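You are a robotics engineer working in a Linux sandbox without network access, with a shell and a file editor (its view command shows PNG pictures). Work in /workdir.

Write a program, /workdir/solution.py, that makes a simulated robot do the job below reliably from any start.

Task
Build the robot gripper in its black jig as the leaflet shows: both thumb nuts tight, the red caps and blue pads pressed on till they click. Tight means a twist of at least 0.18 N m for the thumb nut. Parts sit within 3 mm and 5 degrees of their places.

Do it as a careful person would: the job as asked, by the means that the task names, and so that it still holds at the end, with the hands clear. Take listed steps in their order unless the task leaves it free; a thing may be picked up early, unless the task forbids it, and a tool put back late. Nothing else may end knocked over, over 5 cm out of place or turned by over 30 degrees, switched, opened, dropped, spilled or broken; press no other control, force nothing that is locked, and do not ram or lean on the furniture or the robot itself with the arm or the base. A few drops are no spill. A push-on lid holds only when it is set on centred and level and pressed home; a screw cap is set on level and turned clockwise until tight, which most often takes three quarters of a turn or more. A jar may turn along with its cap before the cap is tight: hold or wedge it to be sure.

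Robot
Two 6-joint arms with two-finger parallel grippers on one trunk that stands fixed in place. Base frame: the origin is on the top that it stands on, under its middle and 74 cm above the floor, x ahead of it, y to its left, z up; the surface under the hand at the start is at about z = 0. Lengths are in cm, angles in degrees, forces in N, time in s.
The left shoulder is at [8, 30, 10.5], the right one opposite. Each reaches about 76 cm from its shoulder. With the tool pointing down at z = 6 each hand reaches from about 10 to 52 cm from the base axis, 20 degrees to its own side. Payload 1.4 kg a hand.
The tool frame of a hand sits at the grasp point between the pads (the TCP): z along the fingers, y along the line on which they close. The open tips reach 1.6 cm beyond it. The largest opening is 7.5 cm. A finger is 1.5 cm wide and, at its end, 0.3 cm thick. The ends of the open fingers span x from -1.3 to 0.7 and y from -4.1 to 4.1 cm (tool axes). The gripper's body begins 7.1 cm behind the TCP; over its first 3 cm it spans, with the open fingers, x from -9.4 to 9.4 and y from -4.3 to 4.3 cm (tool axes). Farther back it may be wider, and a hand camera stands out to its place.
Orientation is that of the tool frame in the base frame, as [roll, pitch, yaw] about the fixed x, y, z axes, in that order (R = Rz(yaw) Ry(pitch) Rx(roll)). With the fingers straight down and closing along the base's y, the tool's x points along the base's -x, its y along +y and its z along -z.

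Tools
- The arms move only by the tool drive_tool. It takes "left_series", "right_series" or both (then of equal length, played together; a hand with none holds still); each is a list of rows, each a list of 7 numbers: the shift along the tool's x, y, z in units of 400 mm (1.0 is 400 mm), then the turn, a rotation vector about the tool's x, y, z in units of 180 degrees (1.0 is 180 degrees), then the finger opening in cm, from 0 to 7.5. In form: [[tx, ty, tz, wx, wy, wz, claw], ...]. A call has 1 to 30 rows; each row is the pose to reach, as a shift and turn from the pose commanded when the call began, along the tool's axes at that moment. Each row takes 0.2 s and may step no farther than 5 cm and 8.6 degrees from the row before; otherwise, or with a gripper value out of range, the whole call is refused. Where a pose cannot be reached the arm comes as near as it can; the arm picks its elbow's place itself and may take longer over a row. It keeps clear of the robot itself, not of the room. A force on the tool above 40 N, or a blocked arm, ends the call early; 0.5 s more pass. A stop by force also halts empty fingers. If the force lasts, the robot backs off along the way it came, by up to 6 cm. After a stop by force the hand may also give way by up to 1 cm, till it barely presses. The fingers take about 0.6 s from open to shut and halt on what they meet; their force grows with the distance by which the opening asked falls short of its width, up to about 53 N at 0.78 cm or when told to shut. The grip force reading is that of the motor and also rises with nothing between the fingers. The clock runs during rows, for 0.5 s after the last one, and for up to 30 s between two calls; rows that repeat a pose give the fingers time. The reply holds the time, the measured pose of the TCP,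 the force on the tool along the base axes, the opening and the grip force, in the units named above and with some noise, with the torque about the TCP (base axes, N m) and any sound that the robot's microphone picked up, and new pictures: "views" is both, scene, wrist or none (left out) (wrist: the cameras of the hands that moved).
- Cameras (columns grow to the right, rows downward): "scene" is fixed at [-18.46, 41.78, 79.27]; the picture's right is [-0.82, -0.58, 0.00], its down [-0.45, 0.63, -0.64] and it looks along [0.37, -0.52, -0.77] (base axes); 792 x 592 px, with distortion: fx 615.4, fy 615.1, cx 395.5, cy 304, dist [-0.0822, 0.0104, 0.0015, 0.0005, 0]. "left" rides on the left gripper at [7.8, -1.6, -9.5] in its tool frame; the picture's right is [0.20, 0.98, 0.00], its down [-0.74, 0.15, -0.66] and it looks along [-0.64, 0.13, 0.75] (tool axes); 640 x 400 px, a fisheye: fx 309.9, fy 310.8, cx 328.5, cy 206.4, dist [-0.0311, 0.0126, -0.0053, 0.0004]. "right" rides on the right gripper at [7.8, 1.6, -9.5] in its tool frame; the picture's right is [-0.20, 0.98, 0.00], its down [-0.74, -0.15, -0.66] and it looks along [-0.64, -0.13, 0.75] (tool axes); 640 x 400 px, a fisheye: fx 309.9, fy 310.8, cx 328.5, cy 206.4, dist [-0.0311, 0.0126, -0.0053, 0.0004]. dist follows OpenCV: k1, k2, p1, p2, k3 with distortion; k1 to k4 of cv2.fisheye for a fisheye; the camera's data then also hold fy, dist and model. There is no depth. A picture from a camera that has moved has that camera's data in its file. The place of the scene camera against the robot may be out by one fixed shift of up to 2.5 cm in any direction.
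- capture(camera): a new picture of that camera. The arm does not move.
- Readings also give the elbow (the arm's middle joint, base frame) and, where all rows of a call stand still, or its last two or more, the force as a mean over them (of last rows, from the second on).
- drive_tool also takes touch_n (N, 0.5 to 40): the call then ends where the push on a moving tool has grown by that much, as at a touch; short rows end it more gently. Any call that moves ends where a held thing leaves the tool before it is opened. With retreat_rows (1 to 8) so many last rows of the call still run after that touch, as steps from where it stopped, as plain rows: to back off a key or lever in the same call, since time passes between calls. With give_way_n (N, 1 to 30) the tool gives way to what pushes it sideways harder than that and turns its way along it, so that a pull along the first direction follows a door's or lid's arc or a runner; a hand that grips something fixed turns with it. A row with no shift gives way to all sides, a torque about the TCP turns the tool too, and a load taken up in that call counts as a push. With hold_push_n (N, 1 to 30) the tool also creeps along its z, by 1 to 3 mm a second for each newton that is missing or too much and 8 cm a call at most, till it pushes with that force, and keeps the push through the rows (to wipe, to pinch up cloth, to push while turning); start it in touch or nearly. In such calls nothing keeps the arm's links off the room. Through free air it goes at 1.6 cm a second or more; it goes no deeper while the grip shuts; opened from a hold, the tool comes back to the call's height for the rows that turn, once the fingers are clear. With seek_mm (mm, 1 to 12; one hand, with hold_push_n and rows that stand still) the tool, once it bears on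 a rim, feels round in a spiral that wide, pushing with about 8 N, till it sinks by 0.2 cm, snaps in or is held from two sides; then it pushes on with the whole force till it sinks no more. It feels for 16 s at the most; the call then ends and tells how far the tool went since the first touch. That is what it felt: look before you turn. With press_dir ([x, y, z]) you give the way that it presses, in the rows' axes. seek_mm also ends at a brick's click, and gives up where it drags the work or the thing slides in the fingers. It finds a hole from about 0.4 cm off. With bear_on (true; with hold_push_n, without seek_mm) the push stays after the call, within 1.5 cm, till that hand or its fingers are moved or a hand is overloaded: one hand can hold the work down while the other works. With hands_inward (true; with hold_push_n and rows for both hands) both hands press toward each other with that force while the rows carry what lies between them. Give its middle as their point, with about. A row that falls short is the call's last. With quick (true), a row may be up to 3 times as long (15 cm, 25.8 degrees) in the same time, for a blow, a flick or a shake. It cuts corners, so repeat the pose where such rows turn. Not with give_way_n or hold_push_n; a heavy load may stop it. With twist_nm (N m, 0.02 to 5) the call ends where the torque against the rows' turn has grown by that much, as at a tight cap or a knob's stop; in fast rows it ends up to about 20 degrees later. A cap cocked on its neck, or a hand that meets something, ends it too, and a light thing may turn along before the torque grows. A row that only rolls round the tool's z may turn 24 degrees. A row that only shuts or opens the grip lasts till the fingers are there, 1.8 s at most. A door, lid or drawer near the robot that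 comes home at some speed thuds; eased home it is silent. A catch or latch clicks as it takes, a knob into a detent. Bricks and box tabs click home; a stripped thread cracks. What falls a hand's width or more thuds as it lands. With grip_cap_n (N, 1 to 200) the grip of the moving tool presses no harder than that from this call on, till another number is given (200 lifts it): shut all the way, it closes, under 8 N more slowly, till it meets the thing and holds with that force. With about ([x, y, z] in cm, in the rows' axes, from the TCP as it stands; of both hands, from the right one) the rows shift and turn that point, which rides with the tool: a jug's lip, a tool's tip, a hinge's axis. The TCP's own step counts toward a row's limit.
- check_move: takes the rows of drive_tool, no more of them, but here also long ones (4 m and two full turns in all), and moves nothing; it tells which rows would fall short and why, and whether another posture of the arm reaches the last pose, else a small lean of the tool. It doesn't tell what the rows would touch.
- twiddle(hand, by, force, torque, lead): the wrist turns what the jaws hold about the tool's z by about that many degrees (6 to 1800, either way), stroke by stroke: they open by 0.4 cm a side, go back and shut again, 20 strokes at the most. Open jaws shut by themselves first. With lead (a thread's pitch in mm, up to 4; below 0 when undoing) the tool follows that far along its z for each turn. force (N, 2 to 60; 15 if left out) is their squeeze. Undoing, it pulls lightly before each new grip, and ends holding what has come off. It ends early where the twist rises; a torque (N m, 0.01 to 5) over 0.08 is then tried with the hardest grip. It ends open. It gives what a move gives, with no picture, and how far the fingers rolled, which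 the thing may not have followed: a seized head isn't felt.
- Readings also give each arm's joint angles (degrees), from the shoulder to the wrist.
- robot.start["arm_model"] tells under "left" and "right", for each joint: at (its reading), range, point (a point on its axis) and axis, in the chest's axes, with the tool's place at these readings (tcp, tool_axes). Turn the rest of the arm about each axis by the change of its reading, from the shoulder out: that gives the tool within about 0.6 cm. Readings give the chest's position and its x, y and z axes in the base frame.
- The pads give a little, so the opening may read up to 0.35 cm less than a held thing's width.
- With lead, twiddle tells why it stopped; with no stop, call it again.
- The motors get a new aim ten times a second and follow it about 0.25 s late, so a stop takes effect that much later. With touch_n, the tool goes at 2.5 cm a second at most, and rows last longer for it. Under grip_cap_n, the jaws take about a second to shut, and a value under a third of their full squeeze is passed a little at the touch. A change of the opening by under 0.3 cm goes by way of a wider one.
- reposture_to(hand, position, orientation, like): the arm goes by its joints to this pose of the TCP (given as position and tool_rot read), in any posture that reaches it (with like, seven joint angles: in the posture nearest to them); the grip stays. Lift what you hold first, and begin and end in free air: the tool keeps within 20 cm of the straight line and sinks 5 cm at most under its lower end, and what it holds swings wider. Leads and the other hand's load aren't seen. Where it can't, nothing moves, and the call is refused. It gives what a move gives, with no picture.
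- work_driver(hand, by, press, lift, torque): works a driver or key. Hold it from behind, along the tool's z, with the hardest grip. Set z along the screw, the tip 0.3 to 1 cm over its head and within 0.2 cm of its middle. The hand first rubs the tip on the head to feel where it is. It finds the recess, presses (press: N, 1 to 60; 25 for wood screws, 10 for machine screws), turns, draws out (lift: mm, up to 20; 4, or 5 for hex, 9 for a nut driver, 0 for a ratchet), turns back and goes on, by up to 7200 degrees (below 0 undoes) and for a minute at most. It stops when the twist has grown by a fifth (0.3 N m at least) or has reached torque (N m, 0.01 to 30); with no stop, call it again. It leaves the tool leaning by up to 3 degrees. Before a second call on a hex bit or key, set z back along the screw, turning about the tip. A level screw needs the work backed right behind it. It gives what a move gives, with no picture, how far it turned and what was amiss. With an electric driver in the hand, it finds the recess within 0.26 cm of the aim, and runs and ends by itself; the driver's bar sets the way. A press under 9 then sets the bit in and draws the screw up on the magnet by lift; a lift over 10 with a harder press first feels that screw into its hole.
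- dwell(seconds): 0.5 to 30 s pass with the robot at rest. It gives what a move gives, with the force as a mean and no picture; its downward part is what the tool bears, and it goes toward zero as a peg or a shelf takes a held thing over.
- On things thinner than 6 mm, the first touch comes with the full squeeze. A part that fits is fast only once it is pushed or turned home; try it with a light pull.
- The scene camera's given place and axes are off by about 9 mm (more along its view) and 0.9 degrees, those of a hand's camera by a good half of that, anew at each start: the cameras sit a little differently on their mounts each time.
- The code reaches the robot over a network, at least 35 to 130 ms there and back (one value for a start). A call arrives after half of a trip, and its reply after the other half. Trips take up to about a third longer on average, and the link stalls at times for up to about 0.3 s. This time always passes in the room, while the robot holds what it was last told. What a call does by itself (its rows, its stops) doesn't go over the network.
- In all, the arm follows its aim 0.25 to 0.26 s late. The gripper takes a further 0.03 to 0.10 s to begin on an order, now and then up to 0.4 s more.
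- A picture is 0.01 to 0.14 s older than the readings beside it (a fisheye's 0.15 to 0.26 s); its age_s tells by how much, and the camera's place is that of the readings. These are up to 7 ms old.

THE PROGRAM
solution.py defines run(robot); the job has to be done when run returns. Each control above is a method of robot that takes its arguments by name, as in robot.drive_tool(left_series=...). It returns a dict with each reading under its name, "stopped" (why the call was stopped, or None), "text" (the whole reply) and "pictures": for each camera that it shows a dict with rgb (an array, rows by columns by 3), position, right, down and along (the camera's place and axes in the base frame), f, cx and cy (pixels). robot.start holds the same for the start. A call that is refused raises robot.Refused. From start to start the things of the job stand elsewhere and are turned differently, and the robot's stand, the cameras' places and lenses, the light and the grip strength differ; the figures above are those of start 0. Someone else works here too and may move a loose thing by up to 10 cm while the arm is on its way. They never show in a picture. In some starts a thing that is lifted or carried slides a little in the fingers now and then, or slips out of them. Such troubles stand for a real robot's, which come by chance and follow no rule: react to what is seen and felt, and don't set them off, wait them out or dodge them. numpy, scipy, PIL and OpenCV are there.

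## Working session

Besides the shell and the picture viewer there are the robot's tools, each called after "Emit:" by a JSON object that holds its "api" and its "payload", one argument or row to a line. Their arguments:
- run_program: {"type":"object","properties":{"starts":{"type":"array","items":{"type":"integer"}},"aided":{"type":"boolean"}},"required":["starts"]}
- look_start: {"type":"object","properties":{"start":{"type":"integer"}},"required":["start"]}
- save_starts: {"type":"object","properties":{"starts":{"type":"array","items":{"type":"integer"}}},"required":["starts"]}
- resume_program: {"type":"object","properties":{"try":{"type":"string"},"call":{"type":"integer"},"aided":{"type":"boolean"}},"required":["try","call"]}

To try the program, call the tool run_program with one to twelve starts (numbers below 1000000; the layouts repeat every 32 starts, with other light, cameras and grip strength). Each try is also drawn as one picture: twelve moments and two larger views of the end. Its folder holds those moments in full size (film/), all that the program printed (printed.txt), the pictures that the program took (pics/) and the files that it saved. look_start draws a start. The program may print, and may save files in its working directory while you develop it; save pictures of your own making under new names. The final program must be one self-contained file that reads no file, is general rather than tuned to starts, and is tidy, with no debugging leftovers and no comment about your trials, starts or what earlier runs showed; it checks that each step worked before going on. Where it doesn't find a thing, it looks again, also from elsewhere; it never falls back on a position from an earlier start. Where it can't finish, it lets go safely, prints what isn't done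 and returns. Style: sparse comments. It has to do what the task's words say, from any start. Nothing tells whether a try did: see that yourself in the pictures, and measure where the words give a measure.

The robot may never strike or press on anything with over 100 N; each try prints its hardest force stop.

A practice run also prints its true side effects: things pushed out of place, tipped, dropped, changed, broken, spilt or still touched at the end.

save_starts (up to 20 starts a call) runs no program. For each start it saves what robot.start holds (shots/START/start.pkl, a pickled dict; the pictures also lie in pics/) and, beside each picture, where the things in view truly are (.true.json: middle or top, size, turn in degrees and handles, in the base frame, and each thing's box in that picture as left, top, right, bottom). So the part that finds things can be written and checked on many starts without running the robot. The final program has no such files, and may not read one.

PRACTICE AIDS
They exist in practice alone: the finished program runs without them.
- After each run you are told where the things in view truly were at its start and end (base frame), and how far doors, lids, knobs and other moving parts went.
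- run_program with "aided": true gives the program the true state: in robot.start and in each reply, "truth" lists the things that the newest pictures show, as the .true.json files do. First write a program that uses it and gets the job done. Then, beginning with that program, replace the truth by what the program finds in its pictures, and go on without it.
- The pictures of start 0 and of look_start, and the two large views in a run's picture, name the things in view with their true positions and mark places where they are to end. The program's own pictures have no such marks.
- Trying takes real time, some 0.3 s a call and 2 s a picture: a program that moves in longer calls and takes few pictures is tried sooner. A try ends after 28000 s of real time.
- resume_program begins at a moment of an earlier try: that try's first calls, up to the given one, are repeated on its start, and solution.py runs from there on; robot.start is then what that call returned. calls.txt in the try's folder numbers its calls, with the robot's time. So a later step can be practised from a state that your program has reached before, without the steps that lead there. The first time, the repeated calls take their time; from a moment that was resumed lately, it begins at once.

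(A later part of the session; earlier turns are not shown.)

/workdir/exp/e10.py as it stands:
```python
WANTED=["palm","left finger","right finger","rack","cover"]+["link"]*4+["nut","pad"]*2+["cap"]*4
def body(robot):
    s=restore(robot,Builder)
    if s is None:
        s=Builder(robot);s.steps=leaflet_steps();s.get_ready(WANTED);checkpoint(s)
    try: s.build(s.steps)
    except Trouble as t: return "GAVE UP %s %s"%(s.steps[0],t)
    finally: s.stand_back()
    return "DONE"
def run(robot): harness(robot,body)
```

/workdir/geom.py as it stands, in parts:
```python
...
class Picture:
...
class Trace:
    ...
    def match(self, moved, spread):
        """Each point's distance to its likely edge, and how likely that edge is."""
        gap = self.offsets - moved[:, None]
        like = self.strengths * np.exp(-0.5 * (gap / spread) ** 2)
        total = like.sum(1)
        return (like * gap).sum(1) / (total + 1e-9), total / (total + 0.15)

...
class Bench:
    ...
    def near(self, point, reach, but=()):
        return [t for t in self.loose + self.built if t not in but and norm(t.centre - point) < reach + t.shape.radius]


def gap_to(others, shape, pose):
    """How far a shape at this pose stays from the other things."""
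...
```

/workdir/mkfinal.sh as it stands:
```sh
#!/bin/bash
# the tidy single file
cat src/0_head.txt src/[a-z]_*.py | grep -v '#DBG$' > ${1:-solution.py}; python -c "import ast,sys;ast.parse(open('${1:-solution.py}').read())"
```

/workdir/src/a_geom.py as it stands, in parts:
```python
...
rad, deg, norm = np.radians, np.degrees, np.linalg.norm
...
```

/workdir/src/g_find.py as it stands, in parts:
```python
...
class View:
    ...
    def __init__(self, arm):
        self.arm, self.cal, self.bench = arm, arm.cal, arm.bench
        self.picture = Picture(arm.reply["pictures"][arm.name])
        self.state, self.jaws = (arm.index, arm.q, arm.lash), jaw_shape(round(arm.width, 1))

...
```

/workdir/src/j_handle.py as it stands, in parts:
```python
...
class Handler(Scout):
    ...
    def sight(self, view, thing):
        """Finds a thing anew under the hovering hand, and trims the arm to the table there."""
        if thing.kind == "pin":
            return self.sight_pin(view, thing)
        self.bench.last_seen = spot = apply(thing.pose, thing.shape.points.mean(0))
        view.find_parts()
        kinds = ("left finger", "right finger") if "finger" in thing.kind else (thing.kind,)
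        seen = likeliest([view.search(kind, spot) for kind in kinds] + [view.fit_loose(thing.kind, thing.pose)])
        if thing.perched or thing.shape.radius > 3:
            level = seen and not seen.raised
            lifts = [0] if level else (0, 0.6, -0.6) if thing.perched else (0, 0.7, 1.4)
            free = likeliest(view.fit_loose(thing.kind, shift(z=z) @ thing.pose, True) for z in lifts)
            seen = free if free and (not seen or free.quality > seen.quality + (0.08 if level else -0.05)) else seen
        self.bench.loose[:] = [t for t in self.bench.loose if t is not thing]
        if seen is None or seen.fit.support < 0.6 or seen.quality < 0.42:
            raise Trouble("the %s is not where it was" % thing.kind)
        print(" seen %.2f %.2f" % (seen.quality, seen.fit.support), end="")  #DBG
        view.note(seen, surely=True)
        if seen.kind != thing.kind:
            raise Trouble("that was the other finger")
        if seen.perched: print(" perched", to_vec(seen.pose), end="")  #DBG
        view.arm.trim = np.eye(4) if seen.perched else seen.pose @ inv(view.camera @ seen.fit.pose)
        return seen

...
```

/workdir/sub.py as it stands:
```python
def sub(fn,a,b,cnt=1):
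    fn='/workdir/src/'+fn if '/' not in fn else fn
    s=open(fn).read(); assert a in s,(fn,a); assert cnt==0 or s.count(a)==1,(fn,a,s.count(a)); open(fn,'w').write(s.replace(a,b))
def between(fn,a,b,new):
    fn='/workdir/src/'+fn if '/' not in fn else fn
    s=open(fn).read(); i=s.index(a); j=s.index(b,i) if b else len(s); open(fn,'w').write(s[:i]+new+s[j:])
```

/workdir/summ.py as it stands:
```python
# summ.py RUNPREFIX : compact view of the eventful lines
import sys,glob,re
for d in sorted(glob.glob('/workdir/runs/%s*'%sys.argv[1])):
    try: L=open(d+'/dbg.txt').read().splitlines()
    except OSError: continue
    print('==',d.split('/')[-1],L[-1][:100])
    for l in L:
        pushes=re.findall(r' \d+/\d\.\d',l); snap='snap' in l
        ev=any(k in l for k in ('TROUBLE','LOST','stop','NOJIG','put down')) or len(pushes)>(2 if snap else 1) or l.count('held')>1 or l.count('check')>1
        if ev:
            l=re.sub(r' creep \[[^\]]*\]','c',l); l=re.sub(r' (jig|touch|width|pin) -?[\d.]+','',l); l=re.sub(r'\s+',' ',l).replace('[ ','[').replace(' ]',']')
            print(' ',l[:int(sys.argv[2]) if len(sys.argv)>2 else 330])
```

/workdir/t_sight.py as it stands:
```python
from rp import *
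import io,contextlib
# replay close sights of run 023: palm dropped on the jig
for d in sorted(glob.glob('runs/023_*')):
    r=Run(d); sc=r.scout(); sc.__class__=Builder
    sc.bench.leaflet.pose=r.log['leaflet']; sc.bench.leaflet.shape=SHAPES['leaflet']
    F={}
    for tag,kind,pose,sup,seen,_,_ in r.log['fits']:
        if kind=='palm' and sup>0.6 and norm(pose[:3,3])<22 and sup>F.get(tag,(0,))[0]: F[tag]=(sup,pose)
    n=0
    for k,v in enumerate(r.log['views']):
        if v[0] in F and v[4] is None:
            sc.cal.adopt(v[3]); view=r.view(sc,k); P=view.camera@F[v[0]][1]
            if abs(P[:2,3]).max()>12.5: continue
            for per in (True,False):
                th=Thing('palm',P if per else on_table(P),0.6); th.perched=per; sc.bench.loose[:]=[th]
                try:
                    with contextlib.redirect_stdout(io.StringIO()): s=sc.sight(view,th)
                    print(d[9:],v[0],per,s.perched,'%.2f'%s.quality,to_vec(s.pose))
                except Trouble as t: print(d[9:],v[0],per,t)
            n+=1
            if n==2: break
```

```bash
cd /workdir; cp -r src src_bak5; python summ.py 025 260; for d in runs/025*; do echo $d $(grep -o "snap" $d/dbg.txt | wc -l) $(grep -o "twist [0-9.]* height [-0-9.]*" $d/dbg.txt | tr '\n' ' '); done
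```

```text
== 025_start261 RESULT DONE
   put down [-25. -12.] held 0.70 0.71 [0.01 0.03 2.45]
   [stop stopped in row 1 (left hand): the held thing left the tool; the commanded pose is now the measured one]
   [LOST [-24.54 -9.25 0.] 2.9505033251417934 0.0] TROUBLE the right finger slipped out of the hand
  pin right p0 r0 s0 w0.8 [21. 4.] seen 0.66 0.79 held 0.73 0.63 [-0.06 -0.03 -0.08]c 4/0.0 [0.05 -0.02 0.35] 3/0.5 [0.07 0. -0.11] check 0.73 0.76 26 [0.02 -0.02 -0.] @186
   put down [-14. -18.] held 0.77 0.79 [-0.03 0.03 -0.41]
   [stop stopped in row 21 (right hand): the torque grew by the amount asked; the commanded pose is now the measured on] 2255 nip [0.15 0.26 0.23 0.28 0.42 0.32 0.44 0.44] 2460 twist 0.44 height -0.15 0.81 0.49 @444
   [stop stopped in row 21 (right hand): the torque grew by the amount asked; the commanded pose is now the measured on] 2255 nip [0.25 0.25 0.32 0.41 0.65] 2460 twist 0.41 height -0.07 0.73 0.51 @539
== 025_start263 RESULT DONE
   put down [-26. -15.] held 0.62 0.61 [0.06 0.17 -0.2]
   [LOST [-41.08 18.91 0.] 6.793569150942277 0.0] TROUBLE the left finger slipped out of the hand
   put down [-38. -21.] held 0.67 0.68 [0.16 0.16 -0.14]
   [LOST [-3.06 5.42 0.] 6.196810137607896 0.0] TROUBLE the right finger slipped out of the hand
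   [stop out of reach]
   [stop out of reach]
   [stop out of reach]
   [stop out of reach]
   [stop out of reach]
   [stop out of reach]
   [stop out of reach]
   put down [16. -12.] held 0.40 0.72 [0.52 0.22 -13.15]
   [stop stopped in row 20 (right hand): the torque grew by the amount asked; the commanded pose is now the measured on] 2255 nip [0.16 0.21 0.28 0.2 0.27 0.34 0.53 0.4] 2460 twist 0.40 height -0.07 0.78 0.43 @495
   [stop stopped in row 20 (right hand): the torque grew by the amount asked; the commanded pose is now the measured on] 2255 nip [0.18 0.19 0.21 0.28 0.37 0.58 0.74] 2460 twist 0.58 height 0.01 0.78 0.78 @596
  pad right p15 r0 s0 w1.5 [7. 14.] seen 0.76 0.84 held 0.83 0.84 [0.04 -0.01 -0.26]ccc 4/0.0 [0.03 0.04 1.48] 3/0.5 [0.08 0.11 1.49] 9/0.0 [0.11 0.15 1.45] 4/0.8 [0.11 0.24 1.5] held 0.84 0.84 [0. 0. -0.02]c 4/0.0 [-0.04 0.04 1.74] 3/0.5 [-0. 0.12 1.73] 9/0.0 [
   put down [-14. -3.] held 0.84 0.84 [-0.01 0.02 0.05] TROUBLE the pad does not go into its place
   put down [25. -3.] held 0.77 0.82 [0.21 0.01 -1.91]
== 025_start267 RESULT DONE
   put down [-34. -0.] held 0.67 0.67 [-0.02 -0.08 0.55]
   [stop out of reach] TROUBLE a fingertip landed on something
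   [stop out of reach]
   [stop out of reach]
   [stop out of reach]
   [stop out of reach] TROUBLE the jaws missed the cover
   put down [-17. -21.] held 0.29 0.70 [0.1 0.26 -29.09]
   [stop stopped in row 21 (right hand): the torque grew by the amount asked; the commanded pose is now the measured on] 2255 nip [0.16 0.23 0.24 0.34 0.31 0.33 0.51 0.4] 2460 twist 0.40 height -0.08 0.75 0.39 @513
   [stop stopped in row 21 (left hand): the torque grew by the amount asked; the commanded pose is now the measured one] 2255 nip [0.12 0.26 0.37 0.3 0.42 0.43] 2460 twist 0.42 height -0.05 0.78 0.40 @610
  cap right p0 r0 s0 w1.5 [42. 4.] seen 0.75 0.84 held 0.84 0.84 [-0.01 -0.01 0.02]cc 4/0.0 [-0.04 -0.02 0.71] 3/0.5 [-0.04 0.03 0.04] 12/0.0 [-0.03 -0.01 -0.15] heard: snap check 0.73 0.74 26 [-0. 0.02 0.02] @723
== 025_start269 RESULT DONE
   put down [-17. -12.] held 0.65 0.66 [0.08 0.07 -0.08]
   [stop stopped in row 21 (right hand): the torque grew by the amount asked; the commanded pose is now the measured on] 2255 nip [0.19 0.19 0.22 0.25 0.31 0.42 0.42] 2460 twist 0.42 height -0.04 0.76 0.78 @454
   [stop stopped in row 20 (right hand): the torque grew by the amount asked; the commanded pose is now the measured on] 2255 nip [0.16 0.13 0.26 0.33 0.33 0.39 0.44 0.69] 2460 twist 0.44 height -0.03 0.78 0.47 @552
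   put down [25. -6.] held 0.84 0.83 [0.06 0.13 -0.49]
   put down [16. 12.] held 0.85 0.85 [-0.02 -0.02 -0.01]
  cap right p0 r0 s0 w1.5 [-1. 12.] seen 0.62 0.82 TROUBLE a fingertip landed on something
   put down [16. 12.] held 0.25 0.74 [0.28 0.52 -7.23]
== 025_start270 RESULT DONE
   put down [-29. -3.] held 0.72 0.72 [-0. 0.09 -3.84]
   put down [7. -18.] held 0.73 0.74 [-0.08 0.05 -0.41]
  cover left p0 r0 s0 w5.0 [-41. -4.] TROUBLE the cover is not where it was
   [stop stopped in row 21 (left hand): the torque grew by the amount asked; the commanded pose is now the measured one] 2255 nip [0.14 0.13 0.31 0.24 0.58 0.49] 2460 twist 0.49 height -0.03 0.75 0.75 @439
   [LOST [-26.15 8.17 0.] 6.291854604193073 0.0] TROUBLE the nut slipped out of the hand
   [stop stopped in row 21 (left hand): the torque grew by the amount asked; the commanded pose is now the measured one] 2255 nip [0.14 0.21 0.26 0.31 0.57 0.42] 2460 twist 0.42 height -0.01 0.73 0.75 @542
== 025_start271 RESULT DONE
   put down [-20. 2.] held 0.75 0.75 [0.15 -0.14 0.65]
  link left p30 r0 s0 w1.6 [28. -16.] seen 0.68 0.77 held 0.65 0.68 [-0.13 -0.02 -0.79]cc 4/0.0 [0.39 0.42 2.2] held 0.68 0.69 [-0.03 0.03 -0.16]c 4/0.0 [0.01 0.07 1.8] 3/0.5 [-0.03 0.07 0.02] check 0.78 0.80 55 [-0.02 0.05 0.08] @336
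   [stop stopped in row 21 (left hand): the torque grew by the amount asked; the commanded pose is now the measured one] 2255 nip [0.34 0.23 0.28 0.3 0.43 0.48] 2460 twist 0.43 height -0.15 0.74 0.43 @459
   [stop stopped in row 21 (left hand): the torque grew by the amount asked; the commanded pose is now the measured one] 2255 nip [0.17 0.31 0.32 0.3 0.41 0.56] 2460 twist 0.41 height 0.01 0.72 0.71 @561
  cap right p15 r0 s0 w1.5 [31. -1.] seen 0.75 0.84 held 0.85 0.85 [0.04 0.02 -0.01]c 4/0.0 [0.06 -0.01 0.11] 12/0.0 [0.09 -0.03 -0.01] 6/0.5 [0.1 -0.15 -0.12] heard: snap check 0.78 0.79 28 [0.05 0. -0.03] @660
  cap right p22 r0 s0 w1.5 [31. 18.] seen 0.75 0.84 held 0.84 0.85 [-0.07 -0.05 -0.13]cc 4/0.0 [-0.11 0.08 0.8] 3/0.5 [-0.52 0.35 0.73] held 0.83 0.84 [0. -0.01 -0.1]c 4/0.0 [0.04 -0. 0.66] 3/0.5 [0.11 -0.05 -0.1] heard: snap check 0.82 0.82 28 [0.03 0.02 -0.02]
== 025_start273 RESULT DONE
   put down [19. -9.] held 0.76 0.77 [0.08 0.08 -0.83]
   [stop stopped in row 20 (right hand): the torque grew by the amount asked; the commanded pose is now the measured on] 2255 nip [0.28 0.19 0.24 0.34 0.3 0.39 0.42 0.42] 2460 twist 0.42 height -0.05 0.77 0.45 @413
  nut right p30 r0 s0 w2.5 [-27. 18.] seen 0.71 0.79 held 0.66 0.67 [-0.2 -0.09 -0.1]c 4/0.0 [-0.13 0.13 0.44] 3/0.5 [-0.11 0.55 -0.07] held 0.71 0.68 [-0.01 -0.01 0.07]c 4/0.0 [-0.06 0.21 0.45] 3/0.5 [-0.2 0.72 -0.07] held 0.66 0.67 [0. 0.01 0.25]c 4/0.0 [-0.14
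   put down [-14. -9.] held 0.74 0.74 [-0.01 0.03 0.29] TROUBLE the nut does not go into its place
   [stop stopped in row 20 (right hand): the torque grew by the amount asked; the commanded pose is now the measured on] 2255 nip [0.14 0.26 0.4 0.47] 2460 twist 0.40 height -0.04 0.78 0.50 @559
  pad right p0 r0 s0 w1.5 [31. 6.] seen 0.75 0.84 held 0.83 0.84 [-0.01 -0.06 -0.08]cc 4/0.0 [0.01 0.17 1.36] 3/0.5 [0.1 0.13 1.36] 9/0.0 [0.14 0.12 1.33] 4/0.8 [0.04 -0.02 -0.08] heard: snap check 0.82 0.82 31 [-0.01 -0.04 -1.04] @592
  cap right p0 r0 s0 w1.5 [17. -1.] TROUBLE the cap is not where it was
== 025_start277 RESULT DONE
  palm right p8 r0 s0 w5.0 [-13. -22.] seen 0.62 0.71 held 0.66 0.66 [0.05 -0.04 -0.38]c 4/0.0 [0.03 0.01 0.48] 3/0.5 [0.05 -0.02 0.02] check 0.65 0.65 284 [0. 0.04 0.01] @62
   put down [-51. 0.] held 0.74 0.75 [-0.01 0.13 3.33]
  link right p0 r0 s0 w1.6 [20. -8.] TROUBLE the link is not where it was
  link right p0 r0 s0 w1.6 [16. -11.] seen 0.73 0.81 held 0.77 0.78 [0.04 0.05 -0.7]cc 4/0.0 [-0.12 0.11 1.96] 3/0.5 [-0.09 0.08 1.83] 12/0.0 [-0.07 0.1 1.7] 4/0.8 [0.2 0.05 0.04] check 0.81 0.82 88 [0.13 0.01 -0.18] @297
   [stop stopped in row 20 (right hand): the torque grew by the amount asked; the commanded pose is now the measured on] 2255 nip [0.18 0.34 0.23 0.3 0.39 0.36 0.51 0.49] 2460 twist 0.49 height -0.08 0.81 0.39 @478
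   [stop stopped in row 20 (left hand): the torque grew by the amount asked; the commanded pose is now the measured one] 2255 nip [0.14 0.15 0.25 0.32 0.5 0.42] 2460 twist 0.42 height -0.09 0.76 0.44 @585
  cap right p0 r0 s0 w1.5 [27. 18.] seen 0.75 0.83 held 0.84 0.84 [-0.03 -0.02 0.01]cc 4/0.0 [-0.18 0.11 0.79] 3/0.5 [0.09 0.13 -0.08] 12/0.0 [0.1 0.1 -0.22] heard: snap check 0.65 0.62 27 [0.08 0.06 -0.05] @708
  cap right p22 r0 s0 w1.5 [-8. 13.] seen 0.75 0.84 held 0.84 0.85 [0.04 0.01 -0.12]cc 4/0.0 [-0.17 0.19 0.86] 3/0.5 [-0.5 0.52 0.74] held 0.83 0.84 [0.01 -0.01 -0.09]cc 4/0.0 [0.04 -0.03 0.75] 3/0.5 [0.1 -0.02 0.06] 12/0.0 [0.1 -0.04 -0.12] heard: snap check 0.
== 025_start284 RESULT DONE
   [stop stopped in row 21 (left hand): the torque grew by the amount asked; the commanded pose is now the measured one] 2255 nip [0.14 0.31 0.28 0.4 0.3 0.34 0.41 0.47] 2460 twist 0.41 height -0.16 0.75 0.45 @395
   [stop stopped in row 21 (left hand): the torque grew by the amount asked; the commanded pose is now the measured one] 2255 nip [0.17 0.19 0.35 0.34 0.4 0.53] 2460 twist 0.40 height -0.06 0.76 0.42 @494
  pad right p8 r0 s0 w1.5 [20. -10.] TROUBLE the pad is not where it was
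  cap right p0 r0 s0 w1.5 [25. -9.] seen 0.75 0.84 held 0.83 0.83 [0.02 -0.01 0.04]ccc 4/0.0 [-0.09 0.06 0.74] 3/0.5 [-0.11 -0.05 0.04] 12/0.0 [-0.09 -0.07 -0.11] heard: snap check 0.71 0.71 27 [-0.01 0. -0.02] @612
== 025_start285 RESULT DONE
   put down [-26. 2.] held 0.71 0.72 [-0.13 -0.11 -0.26]
   put down [-20. 1.] held 0.73 0.73 [-0. -0.1 0.8]
   put down [-44. -18.] held 0.81 0.81 [-0.04 -0.08 -0.14]
   [stop stopped in row 21 (left hand): the torque grew by the amount asked; the commanded pose is now the measured one] 2255 nip [0.13 0.15 0.24 0.28 0.28 0.46 0.62] 2460 twist 0.46 height -0.08 0.79 0.43 @486
   [stop stopped in row 20 (left hand): the torque grew by the amount asked; the commanded pose is now the measured one] 2255 nip [0.13 0.22 0.25 0.48 0.36 0.43 0.52] 2460 twist 0.43 height -0.06 0.77 0.42 @586
  cap right p0 r0 s0 w1.5 [24. 12.] seen 0.74 0.83 held 0.84 0.84 [-0.01 -0. 0.]ccc 4/0.0 [-0.08 -0.02 0.69] 3/0.5 [-0.12 -0.05 0.01] 12/0.0 [-0.09 -0.12 -0.1] heard: snap check 0.79 0.79 27 [-0.03 -0.02 -0.03] @735
   put down [25. 9.] held 0.71 0.84 [0.13 0.42 -4.58]
== 025_start286 RESULT DONE
   put down [-16. -18.] held 0.73 0.73 [-0.03 -0. 0.91]
  link right p0 r0 s0 w1.6 [23. -7.] seen 0.70 0.79 held 0.75 0.75 [-0.03 -0.07 -0.41]cc 4/0.0 [-0.11 0.11 1.93] 3/0.5 [-0.04 0.11 1.89] 12/0.0 [-0.02 0.11 1.81] 4/0.8 [-0.01 0.14 1.88] held 0.75 0.74 [0. -0.03 -0.29]ccc 4/0.0 [-0.01 -0.05 0.13] check 0.80 0.82 
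  link right p0 r0 s0 w1.6 [4. -15.] seen 0.69 0.78 held 0.74 0.73 [0.05 -0.06 -0.15]cc 4/0.0 [0.03 -0.07 2.2] 3/0.5 [-0.09 -0.07 0.08] check 0.80 0.81 86 [0. -0.02 0.21] @293
   [stop stopped in row 22 (right hand): the torque grew by the amount asked; the commanded pose is now the measured on] 2255 nip [0.11 0.19 0.31 0.34 0.3 0.35 0.41 0.57] 2460 twist 0.41 height -0.20 0.76 0.32 @457
  nut left p15 r0 s0 w2.5 [-35. 4.] seen 0.68 0.77 held 0.79 0.81 [0.04 0. -0.35]cc 4/0.0 [0.12 0.1 0.5] 3/0.5 [0.22 0.07 0.46] 12/0.0 [0.27 0.04 0.41] held 0.82 0.81 [0. -0. -0.17]c 4/0.0 [-0.06 -0.07 0.11] check 0.80 0.80 50 [0.09 -0.07 -0.01] @495
   [stop stopped in row 21 (right hand): the torque grew by the amount asked; the commanded pose is now the measured on] 2255 nip [0.09 0.35 0.32 0.42 0.46] 2460 twist 0.42 height 0.06 0.76 0.76 @568
== 025_start287 RESULT DONE
   put down [-26. -0.] held 0.62 0.62 [-0.07 0.03 -0.54]
  right finger left p0 r0 s0 w1.6 [-40. 11.] TROUBLE the right finger is not where it was
   put down [-26. -3.] held 0.70 0.70 [0.09 -0.09 -0.57]
  nut left p0 r0 s0 w2.5 [-15. -1.] seen 0.68 0.78 held 0.81 0.82 [0.01 0.01 -0.11]c 4/0.0 [0.17 0.15 0.31] 3/0.5 [0.37 0.08 0.25] held 0.81 0.81 [0. 0. -0.12]c 4/0.0 [-0. 0.06 0.02] check 0.79 0.80 51 [-0.02 0.02 0.02] @403
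   [stop stopped in row 21 (left hand): the torque grew by the amount asked; the commanded pose is now the measured one] 2255 nip [0.14 0.14 0.23 0.3 0.3 0.39 0.44 0.56] 2460 twist 0.44 height -0.16 0.80 0.45 @481
   [stop stopped in row 20 (left hand): the torque grew by the amount asked; the commanded pose is now the measured one] 2255 nip [0.2 0.25 0.26 0.44 0.57] 2460 twist 0.44 height -0.10 0.72 0.47 @576
   put down [13. -12.] held 0.80 0.83 [0.26 0.26 -0.47]
runs/025_start261 6 twist 0.44 height -0.15 twist 0.41 height -0.07
runs/025_start263 6 twist 0.40 height -0.07 twist 0.58 height 0.01
runs/025_start267 6 twist 0.40 height -0.08 twist 0.42 height -0.05
runs/025_start269 6 twist 0.42 height -0.04 twist 0.44 height -0.03
runs/025_start270 6 twist 0.49 height -0.03 twist 0.42 height -0.01
runs/025_start271 6 twist 0.43 height -0.15 twist 0.41 height 0.01
runs/025_start273 6 twist 0.42 height -0.05 twist 0.40 height -0.04
runs/025_start277 6 twist 0.49 height -0.08 twist 0.42 height -0.09
runs/025_start284 6 twist 0.41 height -0.16 twist 0.40 height -0.06
runs/025_start285 6 twist 0.46 height -0.08 twist 0.43 height -0.06
runs/025_start286 6 twist 0.41 height -0.20 twist 0.42 height 0.06
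runs/025_start287 6 twist 0.44 height -0.16 twist 0.44 height -0.10
```

```bash
cd /workdir && cat runs/025_start269/printed.txt | tail; grep -h -o "heard[^@]*" runs/025*/dbg.txt | sed 's/ [0-9-].*//; s/jig.*//' | sort | uniq -c
```

```text
DONE mem 269 calls 795 cpu 71 real 2379 sim 1532.6
     72 heard: snap 
```

```bash
cd /workdir && grep -n -B1 -A1 "out of reach\]" runs/025_start263/dbg.txt | cut -c1-200 | head -30; grep -A4 "^pad" runs/025_start263/dbg.txt | cut -c1-1100 | head -8; echo; grep -A3 "^nut right" runs/025_start273/dbg.txt | cut -c1-900|head -5; echo; grep -A12 "^cover" runs/025_start267/dbg.txt | cut -c1-300 | head -20
```

```text
20-link right p0 r0 s33 w1.6 [  3. -21.] seen 0.71 0.79 perched [  2.52 -20.8    0.06  11.36  -6.12 172.  ]
21:   [stop out of reach]
22:   [stop out of reach]
23:   [stop out of reach]
24:   [stop out of reach]
25:   [stop out of reach]
26:   [stop out of reach]
27:   [stop out of reach] width 1.50
28-  put down [ 16. -12.] held 0.40 0.72 [  0.52   0.22 -13.15]
pad right p15 r0 s0 w1.5 [ 7. 14.] seen 0.76 0.84 touch -0.05 width 1.41 held 0.83 0.84 [ 0.04 -0.01 -0.26] jig 0.85 creep [-0.11 -0.01  0.17] creep [-0.03 -0.13  0.21] creep [-0.01  0.02  0.19] 4/0.0 [0.03 0.04 1.48]  3/0.5 [0.08 0.11 1.49]  9/0.0 [0.11 0.15 1.45]  4/0.8 [0.11 0.24 1.5 ]  held 0.84 0.84 [ 0.    0.   -0.02] jig 0.85 creep [-0.05  0.03  0.45] 4/0.0 [-0.04  0.04  1.74]  3/0.5 [-0.    0.12  1.73]  9/0.0 [0.02 0.19 1.71]  4/0.8 [0.06 0.3  1.73]  held 0.83 0.84 [0.11 0.12 0.27] jig 0.85 creep [-0.06  0.05  0.3 ] creep [-0.01  0.06  0.29] 4/0.0 [0.01 0.05 1.57]  3/0.5 [0.08 0.08 1.58]  9/0.0 [0.12 0.11 1.55]  4/0.8 [0.21 0.17 1.57]  held 0.83 0.83 [-0.01  0.03  0.15] jig 0.85 creep [-0.05  0.08  0.31] creep [0.   0.04 0.3 ] 4/0.0 [0.01 0.05 1.57]  3/0.5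 [0.07 0.12 1.58]  9/0.0 [0.1  0.16 1.54]  4/0.8 [0.12 0.18 1.58] 
  put down [-14.  -3.] held 0.84 0.84 [-0.01  0.02  0.05] TROUBLE the pad does not go into its place
pad right p0 r0 s0 w1.5 [-14.  -3.] seen 0.76 0.84 touch -0.06 width 1.43 held 0.84 0.84 [-0.06 -0.07 -0.06] jig 0.84 creep [-0.12 -0.    0.11] creep [ 0.   -0.02  0.22] 4/0.0 [ 0.02 -0.02  1.39]  3/0.5 [ 0.19 -0.07  0.01] heard: snap jig 0.84 check 0.83 0.83 40 [ 0.04 -0.04  0.49]  @718
pad right p45 r28 s0 w1.5 [25. 27.] seen 0.75 0.84 touch -0.03 width 1.43
  put down [25. -3.] held 0.77 0.82 [ 0.21  0.01 -1.91]
pad right p8 r0 s0 w1.5 [25. -3.] seen 0.76 0.84 touch -0.05 width 1.43 held 0.83 0.84 [-0.06 -0.12 -0.39] jig 0.85 creep [ 0.01 -0.04 -0.07] 4/0.0 [ 0.02 -0.01 -0.01] heard: snap jig 0.85 check 0.83 0.84 40 [ 0.01 -0.01  0.12]  @766
cap right p0 r0 s0 w1.5 [ 18. -23.] seen 0.76 0.85 touch -0.02 width 1.39 held 0.79 0.80 [ 0.01 -0.04  0.06] jig 0.80 creep [-0.02  0.   -0.  ] 4/0.0 [-0.01  0.04  0.11]  12/0.0 [ 0.04  0.01 -0.04] heard: snap jig 0.79 check 0.76 0.77 27 [-0.02 -0.01  0.01]  @789
cap right p0 r0 s0 w1.5 [15. 15.] seen 0.75 0.84 touch -0.04 width 1.39 held 0.84 0.85 [ 0.01 -0.02  0.03] jig 0.85 creep [-0.03 -0.05  0.02] 4/0.0 [0.01 0.02 0.03]  12/0.0 [ 0.02  0.02 -0.1 ] heard: snap jig 0.85 check 0.67 0.67 27 [ 0.04  0.03 -0.02]  @817

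nut right p0 r0 s0 w2.5 [-5. 15.] seen 0.71 0.79 touch -0.05 width 2.40 held 0.79 0.82 [-0.   -0.05 -0.57] jig 0.85 creep [ 0.06 -0.09  0.01] creep [ 0.01 -0.07  0.18] 4/0.0 [-0.02 -0.03  0.05]  jig 0.85 check 0.76 0.78 51 [-0.03 -0.04 -0.01]  @342
tighten right 205.0 jig 0.84 205 410 615 820 1025 1230 1435 1640 1845 2050
   [stop stopped in row 20 (right hand): the torque grew by the amount asked; the commanded pose is now the measured on] 2255 nip [0.28 0.19 0.24 0.34 0.3  0.39 0.42 0.42]  2460 jig 0.84 twist 0.42 height -0.05 0.77 0.45 @413
nut right p30 r0 s0 w2.5 [-27.  18.] seen 0.71 0.79 touch -0.08 width 2.34 held 0.66 0.67 [-0.2  -0.09 -0.1 ] jig 0.80 creep [-0.04 -0.01  0.07] 4/0.0 [-0.13  0.13  0.44]  3/0.5 [-0.11  0.55 -0.07]  held 0.71 0.68 [-0.01 -0.01  0.07] jig 0.81 creep [ 0.04 -0.    0.08] 4/0.0 [-0.06  0.21  0.45]  3/0.5 [-0.2   0.72 -0.07]  held 0.66 0.67 [0.   0.01 0.25] jig 0.80 creep [-0.02  0.04  0.18] 4/0.0 [-0.14  0.26  0.46]  held 0.70 0.69 [ 0.   -0.    0.19] jig 0.81 creep [0.05 0.05 0.1 ] 4/0.0 [-0.13  0.35  0.44] 
  put down [-14.  -9.] held 0.74 0.74 [-0.01  0.03  0.29] TROUBLE the nut does not go into its place

cover right p0 r0 s0 w5.0 [-24. -28.] seen 0.72 0.81
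   [stop out of reach] touch 0.64 TROUBLE a fingertip landed on something
cover right p0 r0 s0 w5.0 [-24. -28.] seen 0.73 0.82
   [stop out of reach] touch 0.35
   [stop out of reach]
   [stop out of reach]
   [stop out of reach] width 0.00 TROUBLE the jaws missed the cover
cover left p8 r0 s18 w5.0 [-24. -28.] seen 0.71 0.79 touch 0.04 width 4.96
  put down [-17. -21.] held 0.29 0.70 [  0.1    0.26 -29.09]
cover right p0 r0 s0 w5.0 [-17. -21.] seen 0.71 0.80 touch -0.06 width 4.96 held 0.80 0.80 [ 0.04 -0.04  0.09] jig 0.84 creep [ 0.04 -0.    0.03] 4/0.0 [-0.03  0.09 -0.05]  jig 0.84 check 0.80 0.80 167 [0.   0.09 0.02]  @413
nut left p15 r0 s0 w2.5 [-28.   9.] seen 0.72 0.81 touch 0.01 width 2.37 held 0.80 0.81 [ 0.01 -0.03 -0.51] jig 0.84 creep [ 0.02 -0.04 -0.05] 4/0.0 [-0.02 -0.03  0.07]  jig 0.84 check 0.78 0.80 50 [0.05 0.03 0.01]  @439
tighten right 205.0 jig 0.84 205 410 615 820 1025 1230 1435 1640 1845 2050
   [stop stopped in row 21 (right hand): the torque grew by the amount asked; the commanded pose is now the measured on] 2255 nip [0.16 0.23 0.24 0.34 0.31 0.33 0.51 0.4 ]  2460 jig 0.83 twist 0.40 height -0.08 0.75 0.39 @513
nut left p22 r0 s0 w2.5 [-30.  26.] seen 0.72 0.80 touch -0.00 width 2.34 held 0.72 0.76 [-0.02 -0.09 -0.81] jig 0.82 creep [ 0.   -0.02  0.07] 4/0.0 [-0.05  0.    0.1 ]  jig 0.83 check 0.77 0.78 48 [0.06 0.02 0.1 ]  @538
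tighten left 205.0 jig 0.84 205 410 615 820 1025 1230 1435 1640 1845 2050
   [stop stopped in row 21 (left hand): the torque grew by the amount asked; the commanded pose is now the measured one] 2255 nip [0.12 0.26 0.37 0.3  0.42 0.43]  2460 jig 0.84 twist 0.42 height -0.05 0.78 0.40 @610
pad right p0 r0 s0 w1.5 [28. -2.] seen 0.76 0.85 touch -0.03 width 1.41 held 0.83 0.84 [-0.03 -0.06 -0.05] jig 0.85 creep [-0.05 -0.05  0.09] creep [0.02 0.03 0.03] 4/0.0 [-0.04  0.07 -0.02] heard: snap jig 0.85 check 0.82 0.83 41 [0.03 0.04 0.04]  @639
pad right p0 r0 s0 w1.5 [27. -9.] seen 0.66 0.74 touch -0.01 width 1.41 held 0.84 0.84 [0.04 0.03 0.01] jig 0.85 creep [-0.04  0.02  0.3 ] 4/0.0 [-0.06  0.02  1.45]  3/0.5 [-0.05 -0.18  0.05] heard: snap jig 0.85 check 0.84 0.84 40 [ 0.05 -0.04  0.21]  @662
cap right p0 r0 s0 w1.5 [38.  7.] seen 0.75 0.84 touch 0.02 width 1.38 held 0.78 0.80 [-0.03 -0.03  0.01] jig 0.85 creep [-0.08  0.08  0.19] creep [0.   0.01 0.1 ] 4/0.0 [-0.03  0.07  0.05]  12/0.0 [-0.1   0.   -0.17] heard: snap jig 0.85 check 0.75 0.75 27 [-0.03  0.04 -0.02]  @691
cap right p0 r0 s0 w1.5 [42.  4.] seen 0.75 0.84 touch 0.02 width 1.38 held 0.84 0.84 [-0.01 -0.01  0.02] jig 0.85 creep [ 0.08 -0.09 -0.07] creep [-0.05  0.04  0.25] 4/0.0 [-0.04 -0.02  0.71]  3/0.5 [-0.04  0.03  0.04]  12/0.0 [-0.03 -0.01 -0.15] heard: snap jig 0.85 check 0.73 0.74 26 [-0.    0.02
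```

```bash
cd /workdir && grep -H "slipped" runs/01[5-9]*/dbg.txt runs/02[0-5]*/dbg.txt | sed 's/\/dbg.txt//' | cut -c1-200; echo; python - <<'EOF'
import glob,re
for d in sorted(glob.glob('runs/01[78]*')+glob.glob('runs/020*')+glob.glob('runs/025*')):
    t=open(d+'/dbg.txt').read(); out=[]; n=0
    for l in t.split('\n'):
        m=re.match(r'(\w+( finger)?) (left|right) p(-?\d+) r(-?\d+) s(-?\d+)',l)
        if m: kind=m.group(1); n+=1; g=m.groups()[3:]
        for h in re.findall(r'held ([\d.]+) ([\d.]+) \[([^\]]*)\]',l):
            v=[float(x) for x in h[2].split()]
            if (abs(v[1])>0.25 or abs(v[2])>5) and g[1]=='0' and g[2]=='0': out.append((n,kind,v))
        if 'slipped' in l: out.append((n,kind,'LOST'))
    if out: print(d[5:],out)
EOF
```

```text
runs/016_start10:   [LOST [ -2.9  -16.36   0.  ] 12.769506736859178 0.0 ] TROUBLE the palm slipped out of the hand
runs/017_start1:   [LOST [-22.02  10.53   0.  ] 5.80816862811264 0.0 ] TROUBLE the left finger slipped out of the hand
runs/017_start1:   [LOST [-22.14  11.87   0.  ] 7.668591834532765 0.0 ] TROUBLE the left finger slipped out of the hand
runs/018_start10:   [LOST [-46.96   6.18   0.  ] 5.454814184639529 0.0 ] TROUBLE the cover slipped out of the hand
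runs/020_start224:   [LOST [-21.34   9.92   0.  ] 10.851469805250527 0.0 ] TROUBLE the right finger slipped out of the hand
runs/020_start239:   [LOST [-21.24   5.31   0.  ] 12.20157507569129 0.0 heard: thud] TROUBLE the palm slipped out of the hand
runs/020_start239:   [LOST [-10.63   7.37   0.  ] 6.038608873529187 0.0 ] TROUBLE the left finger slipped out of the hand TROUBLE no left finger is to be found TROUBLE no left finger is to be found TR
runs/024_start29:   [LOST [ -4.16 -14.94   0.  ] 6.674680216625292 0.0 ] TROUBLE the palm slipped out of the hand
runs/024_start30:   [LOST [-14.45 -16.12   0.  ] 8.32069962026578 0.0 ] TROUBLE the right finger slipped out of the hand
runs/024_start39:   [LOST [-33.95  17.43   0.  ] 11.540845667601335 0.0 heard: thud] TROUBLE the left finger slipped out of the hand
runs/025_start261:   [LOST [-24.54  -9.25   0.  ] 2.9505033251417934 0.0 ] TROUBLE the right finger slipped out of the hand
runs/025_start263:   [LOST [-41.08  18.91   0.  ] 6.793569150942277 0.0 ] TROUBLE the left finger slipped out of the hand
runs/025_start263:   [LOST [-3.06  5.42  0.  ] 6.196810137607896 0.0 ] TROUBLE the right finger slipped out of the hand
runs/025_start270:   [LOST [-26.15   8.17   0.  ] 6.291854604193073 0.0 ] TROUBLE the nut slipped out of the hand

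017_start1 [(2, 'left finger', 'LOST'), (3, 'left finger', 'LOST'), (4, 'left finger', [-0.09, -0.29, -0.15])]
017_start8 [(20, 'cap', [0.15, 0.07, -6.72])]
018_start10 [(15, 'cover', 'LOST')]
018_start14 [(22, 'cap', [0.09, 0.05, 5.15])]
018_start21 [(4, 'right finger', [-0.05, -0.26, 0.5])]
018_start22 [(17, 'cover', [-0.02, -0.03, -6.77])]
020_start224 [(3, 'right finger', 'LOST'), (4, 'right finger', [0.05, 0.31, -6.93])]
020_start229 [(2, 'left finger', [-0.15, -0.26, -0.44])]
020_start239 [(1, 'palm', 'LOST'), (4, 'left finger', 'LOST')]
025_start261 [(3, 'right finger', 'LOST')]
025_start263 [(3, 'left finger', 'LOST'), (6, 'right finger', 'LOST')]
025_start270 [(17, 'nut', 'LOST')]
```

```bash
cd /workdir && cat > /tmp/ed.py <<'EOF'
from sub import *
sub('src/j_handle.py','''        if thing.perched or thing.shape.radius > 3:
            level = seen and not seen.raised
''','''        around = [self.bench.jig] + [t for t in self.bench.near(spot, 8) if norm(t.centre - thing.centre) > 1.5]
        if thing.perched or thing.shape.radius > 3 and gap_to(around, thing.shape, thing.pose) < 1.5:
            level = seen and not seen.raised
''')
sub('src/g_find.py','''        self.picture = Picture(arm.reply["pictures"][arm.name])
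''','''        pictures = arm.reply.get("pictures") or arm.robot.capture(camera=arm.name)["pictures"]
        self.picture = Picture(pictures[arm.name])
''')
EOF
python /tmp/ed.py; ./mk.sh exp/e10.py; python t_sight.py | awk '{print $4,$5}' | sort | uniq -c; cat src/a_geom.py
```

```text
     18 False True
      2 False the
     20 True True
from contextlib import suppress
from functools import lru_cache
from itertools import product

import cv2
import numpy as np
from scipy import ndimage
from scipy.spatial import ConvexHull
from scipy.spatial.distance import cdist
from scipy.spatial.transform import Rotation

rad, deg, norm = np.radians, np.degrees, np.linalg.norm


# ---------------------------------------------------------------- poses (cm, degrees)

def shift(x=0.0, y=0.0, z=0.0):
    T = np.eye(4)
    T[:3, 3] = x, y, z
    return T


def turn(axis, angle):
    c, s = np.cos(rad(angle)), np.sin(rad(angle))
    i, j = (axis + 1) % 3, (axis + 2) % 3
    T = np.eye(4)
    T[i, i], T[i, j], T[j, i], T[j, j] = c, -s, s, c
    return T


def flat(x, y, yaw=0.0, z=0.0):
    return shift(x, y, z) @ turn(2, yaw)


def inv(T):
    out = np.eye(4)
    out[:3, :3] = T[:3, :3].T
    out[:3, 3] = -T[:3, :3].T @ T[:3, 3]
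    return out


def apply(T, points):
    return np.asarray(points, float) @ T[:3, :3].T + T[:3, 3]


def from_vec(v):
    T = np.eye(4)
    T[:3, :3] = cv2.Rodrigues(rad(np.asarray(v[3:6], float)))[0]
    T[:3, 3] = v[:3]
    return T


def to_vec(T):
    return np.r_[T[:3, 3], Rotation.from_matrix(T[:3, :3]).as_rotvec(degrees=True)]


def yaw_of(T):
    return deg(np.arctan2(T[1, 0], T[0, 0]))


def tilt_of(T):
    return deg(np.arccos(min(1.0, abs(T[2, 2]))))


def wrap(angle, period=360.0):
    return (angle + period / 2) % period - period / 2


def heading(angle):
    return np.array([np.cos(rad(angle)), np.sin(rad(angle))])


DOWN = turn(1, 180)


def tool_pose(p, yaw, pitch=0.0, roll=0.0):
    """Fingers down; the camera looks towards `yaw`, and `pitch` swings the fingers that way."""
    return shift(*p) @ turn(2, yaw) @ turn(0, roll) @ turn(1, -pitch) @ DOWN


# ---------------------------------------------------------------- arm kinematics

UPPER, FORE, WRIST, HAND = 26.4, (24.5, 6.0), 7.4, (4.4, 0.0, 16.63)


class Chain:
    """One arm's links. Joints: azimuth, shoulder, elbow, wrist pitch, wrist lean, roll."""

    def __init__(self, side):
        self.base = np.array([6.0, 30.0 * side, 10.5])
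        swing = sorted((148.0 * side, -173.0 * side))
        self.low = np.array([swing[0], -88, 2, -88, -88, -118.0])
        self.high = np.array([swing[1], 118, 175, 88, 88, 118.0])

    def frames(self, q):
        f1 = shift(*self.base) @ turn(2, q[0])
        f2 = f1 @ shift(2) @ turn(1, q[1])
        f3 = f2 @ shift(z=UPPER) @ turn(1, q[2] - 90)
        f4 = f3 @ shift(FORE[0], 0, FORE[1]) @ turn(1, q[3] - 90)
        f5 = f4 @ shift(z=-WRIST) @ turn(0, q[4])
        f6 = f5 @ turn(2, q[5])
        return np.array([f1, f2, f3, f4, f5, f6, f6 @ DOWN @ shift(*HAND)])

    def fk(self, q):
        return self.frames(q)[-1]

    def ik(self, T):
        p = T[:3, 3] - T[:3, :3] @ HAND - self.base
        azimuth = deg(np.arctan2(p[1], p[0]))
        R = turn(2, -azimuth) @ T @ DOWN
        pitch = np.arctan2(R[0, 2], R[2, 2])
        lean, roll = -np.arcsin(np.clip(R[1, 2], -1, 1)), np.arctan2(R[1, 0], R[1, 1])
        r, z = np.hypot(p[0], p[1]) - 2 + WRIST * np.sin(pitch), p[2] + WRIST * np.cos(pitch)
        fore, d = np.hypot(*FORE), np.hypot(r, z)
        if not 5 < d < UPPER + fore:
            return None
        shoulder = np.arctan2(r, z) - np.arccos((UPPER ** 2 + d * d - fore ** 2) / (2 * UPPER * d))
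        elbow = np.pi - np.arccos((UPPER ** 2 + fore ** 2 - d * d) / (2 * UPPER * fore)) + np.arctan2(FORE[1], FORE[0])
        return np.r_[azimuth, deg([shoulder, elbow, pitch + np.pi - shoulder - elbow, lean, roll])]

    def slack(self, q):
        """Degrees left to the nearest joint limit or to a stretched elbow."""
        return -90.0 if q is None else min((q - self.low).min(), (self.high - q).min(), q[2] - 26)
```

```bash
cd /workdir && ./mkfinal.sh && wc solution.py && (python -m pyflakes solution.py 2>&1 | head); grep -n "print(" solution.py; awk 'length>140' solution.py | wc -l; awk 'length>125' solution.py | wc -l; python - <<'EOF'
import ast,re
s=open('solution.py').read(); t=ast.parse(s)
names=set()
for n in ast.walk(t):
    if isinstance(n,(ast.FunctionDef,ast.ClassDef)): names.add(n.name)
    elif isinstance(n,ast.Name) and isinstance(n.ctx,ast.Store) and n.id.isupper(): names.add(n.id)
    elif isinstance(n,ast.Attribute) and isinstance(n.ctx,ast.Store): names.add(n.attr)
for n in sorted(names):
    if len(re.findall(r'\b'+n+r'\b',s))<2: print('unused',n)
for f in ast.walk(t):
    if isinstance(f,ast.FunctionDef):
        st={n.id for n in ast.walk(f) if isinstance(n,ast.Name) and isinstance(n.ctx,ast.Store)}|{a.arg for a in f.args.args}
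        ld={n.id for n in ast.walk(f) if isinstance(n,ast.Name) and isinstance(n.ctx,ast.Load)}
        if st-ld-{'_','self'}: print(f.name,st-ld-{'_','self'})
EOF
```

```text
  2020  12662 100517 solution.py
python3.13: No module named pyflakes
2019:        print("Stopped: %s. Not done: %s." % (trouble, ", ".join("%s %d" % (kind, n + 1) for kind, n in steps)))
4
21
unused run
calibrate {'attempt'}
```

```bash
cd /workdir && grep -n '.\{126,\}' src/*.py | grep -v '#DBG$' | cut -c1-220
```

```text
src/f_arms.py:125:        links = np.c_[np.einsum("nij,nj->ni", f[:, :3, :3], LINK_BALLS[:, 1:4] * (1, 1 - 2 * self.index, 1)) + f[:, :3, 3], LINK_BALLS[:, 4]]
src/f_arms.py:210:            scatter = rng.normal(size=6) * (3, 6, 6, 6, 2, 4) * (1 + attempt / 30) - (0, min(4 + attempt / 3, 30), 0, 0, 0, 0)
src/g_find.py:37:            tries = [pose @ flat(0, 0, a, z) for a in np.arange(-3 - slop, 4 + slop, 3) for z in np.arange(-slop, slop + 1, 3) / 2]
src/g_find.py:119:            yaws, lifts = np.arange(-int(spread[5]), int(spread[5]) + 1) * 2.5, np.arange(-int(spread[2] * 2), int(spread[2] * 2) + 1)
src/g_find.py:137:            rgb = sample(cv2.GaussianBlur(self.picture.rgb, (0, 0), 1.0), self.picture.lens.project(apply(inv(self.camera), cells[shown])))
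src/g_find.py:140:            chroma -= np.median(chroma[(logs[:, 1] > np.percentile(logs[:, 1], 80) - 0.7) & (chroma[:, 1] < np.percentile(chroma[:, 1], 70))], 0)
src/g_find.py:183:        yaws = all_yaws(kind) if axis is None else [a + axis + b for a in range(0, LOOKS[kind][2], 180) for b in range(-16, 17, 4)]
src/g_find.py:192:            tops = [apply(t.pose, t.shape.points)[:, 2].max() for t in things if t.shape.distance(apply(inv(t.pose), [(*xy, 1)]))[0] < 4]
src/g_find.py:193:            tries = [m for z in np.arange(0.4, max(tops, default=0), 0.8) for m in self.matches(kind, np.r_[xy, z], all_yaws(kind), 3.3)]
src/g_find.py:217:                kinds = [kind for kind, (t, area, _) in LOOKS.items() if t == tint and 0.35 < len(points) * CELL ** 2 / area < 2 + 3 / area ** 0.5]
src/g_find.py:220:                    yield kinds, points.mean(0), deg(np.arctan2(axes[1, 1], axes[0, 1])) if sizes[1] > 3.5 * sizes[0] else None
src/g_find.py:234:                self.search(kind, spot, {"link": axis and axis + 90, "rack": axis, "cover": axis}.get(kind)) for kind in kinds)
src/g_find.py:245:            if rival.quality > thing.quality and (thing.quality < 0.55 or self.fit_loose(rival.kind, rival.pose, rival.perched)):
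src/h_scout.py:134:        return [kind for kind in set(wanted) if wanted.count(kind) > sum(t.kind == kind and t.quality > 0.52 for t in self.bench.loose)]
src/i_grasp.py:13:         "nut": grips([0], [0], None, 2.52, 0.7), "pad": grips([0], [0], 90, 1.5, 0.7), "cap": grips([0], [0], None, 1.47, 0.3)}
src/i_grasp.py:18:               "left finger": grips([0], [0], None, 0.8, 1.8) + grips([-3.105], [-1.2], None, 0.8, 1.8) + grips([0], [6], 90, 0.5, 0.8),
src/i_grasp.py:19:               "right finger": grips([0], [0], None, 0.8, 1.8) + grips([3.105], [-1.2], None, 0.8, 1.8) + grips([0], [6], 90, 0.5, 0.8)}
src/i_grasp.py:33:        self.tool = tool_pose((*spot, pinch + self.wide / 2 * abs(np.sin(rad(roll)))), yaw + skew, pitch, roll) @ shift(z=0.35 - TIP)
src/i_grasp.py:102:    best = easiest((strain(arm, twin @ grasp.tool, grasp.wide, but, HOVER, grasp.kind == "pin", least, min(0.28, least / 3)), twin)
src/j_handle.py:238:        tool = tool if arm.solve(tool, 1) is not None and arm.solve(shift(z=HOVER) @ tool, 1) is not None else pose @ grasp.square
src/k_build.py:213:        fits = [Fit(view.picture, nut.shape, seen @ shift(z=z), sure(0.05, 0.05, 0.4, 0.5, 0.5, 0.1), view.blockers(), (5, 3)) for z in (0, THREAD)]
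```

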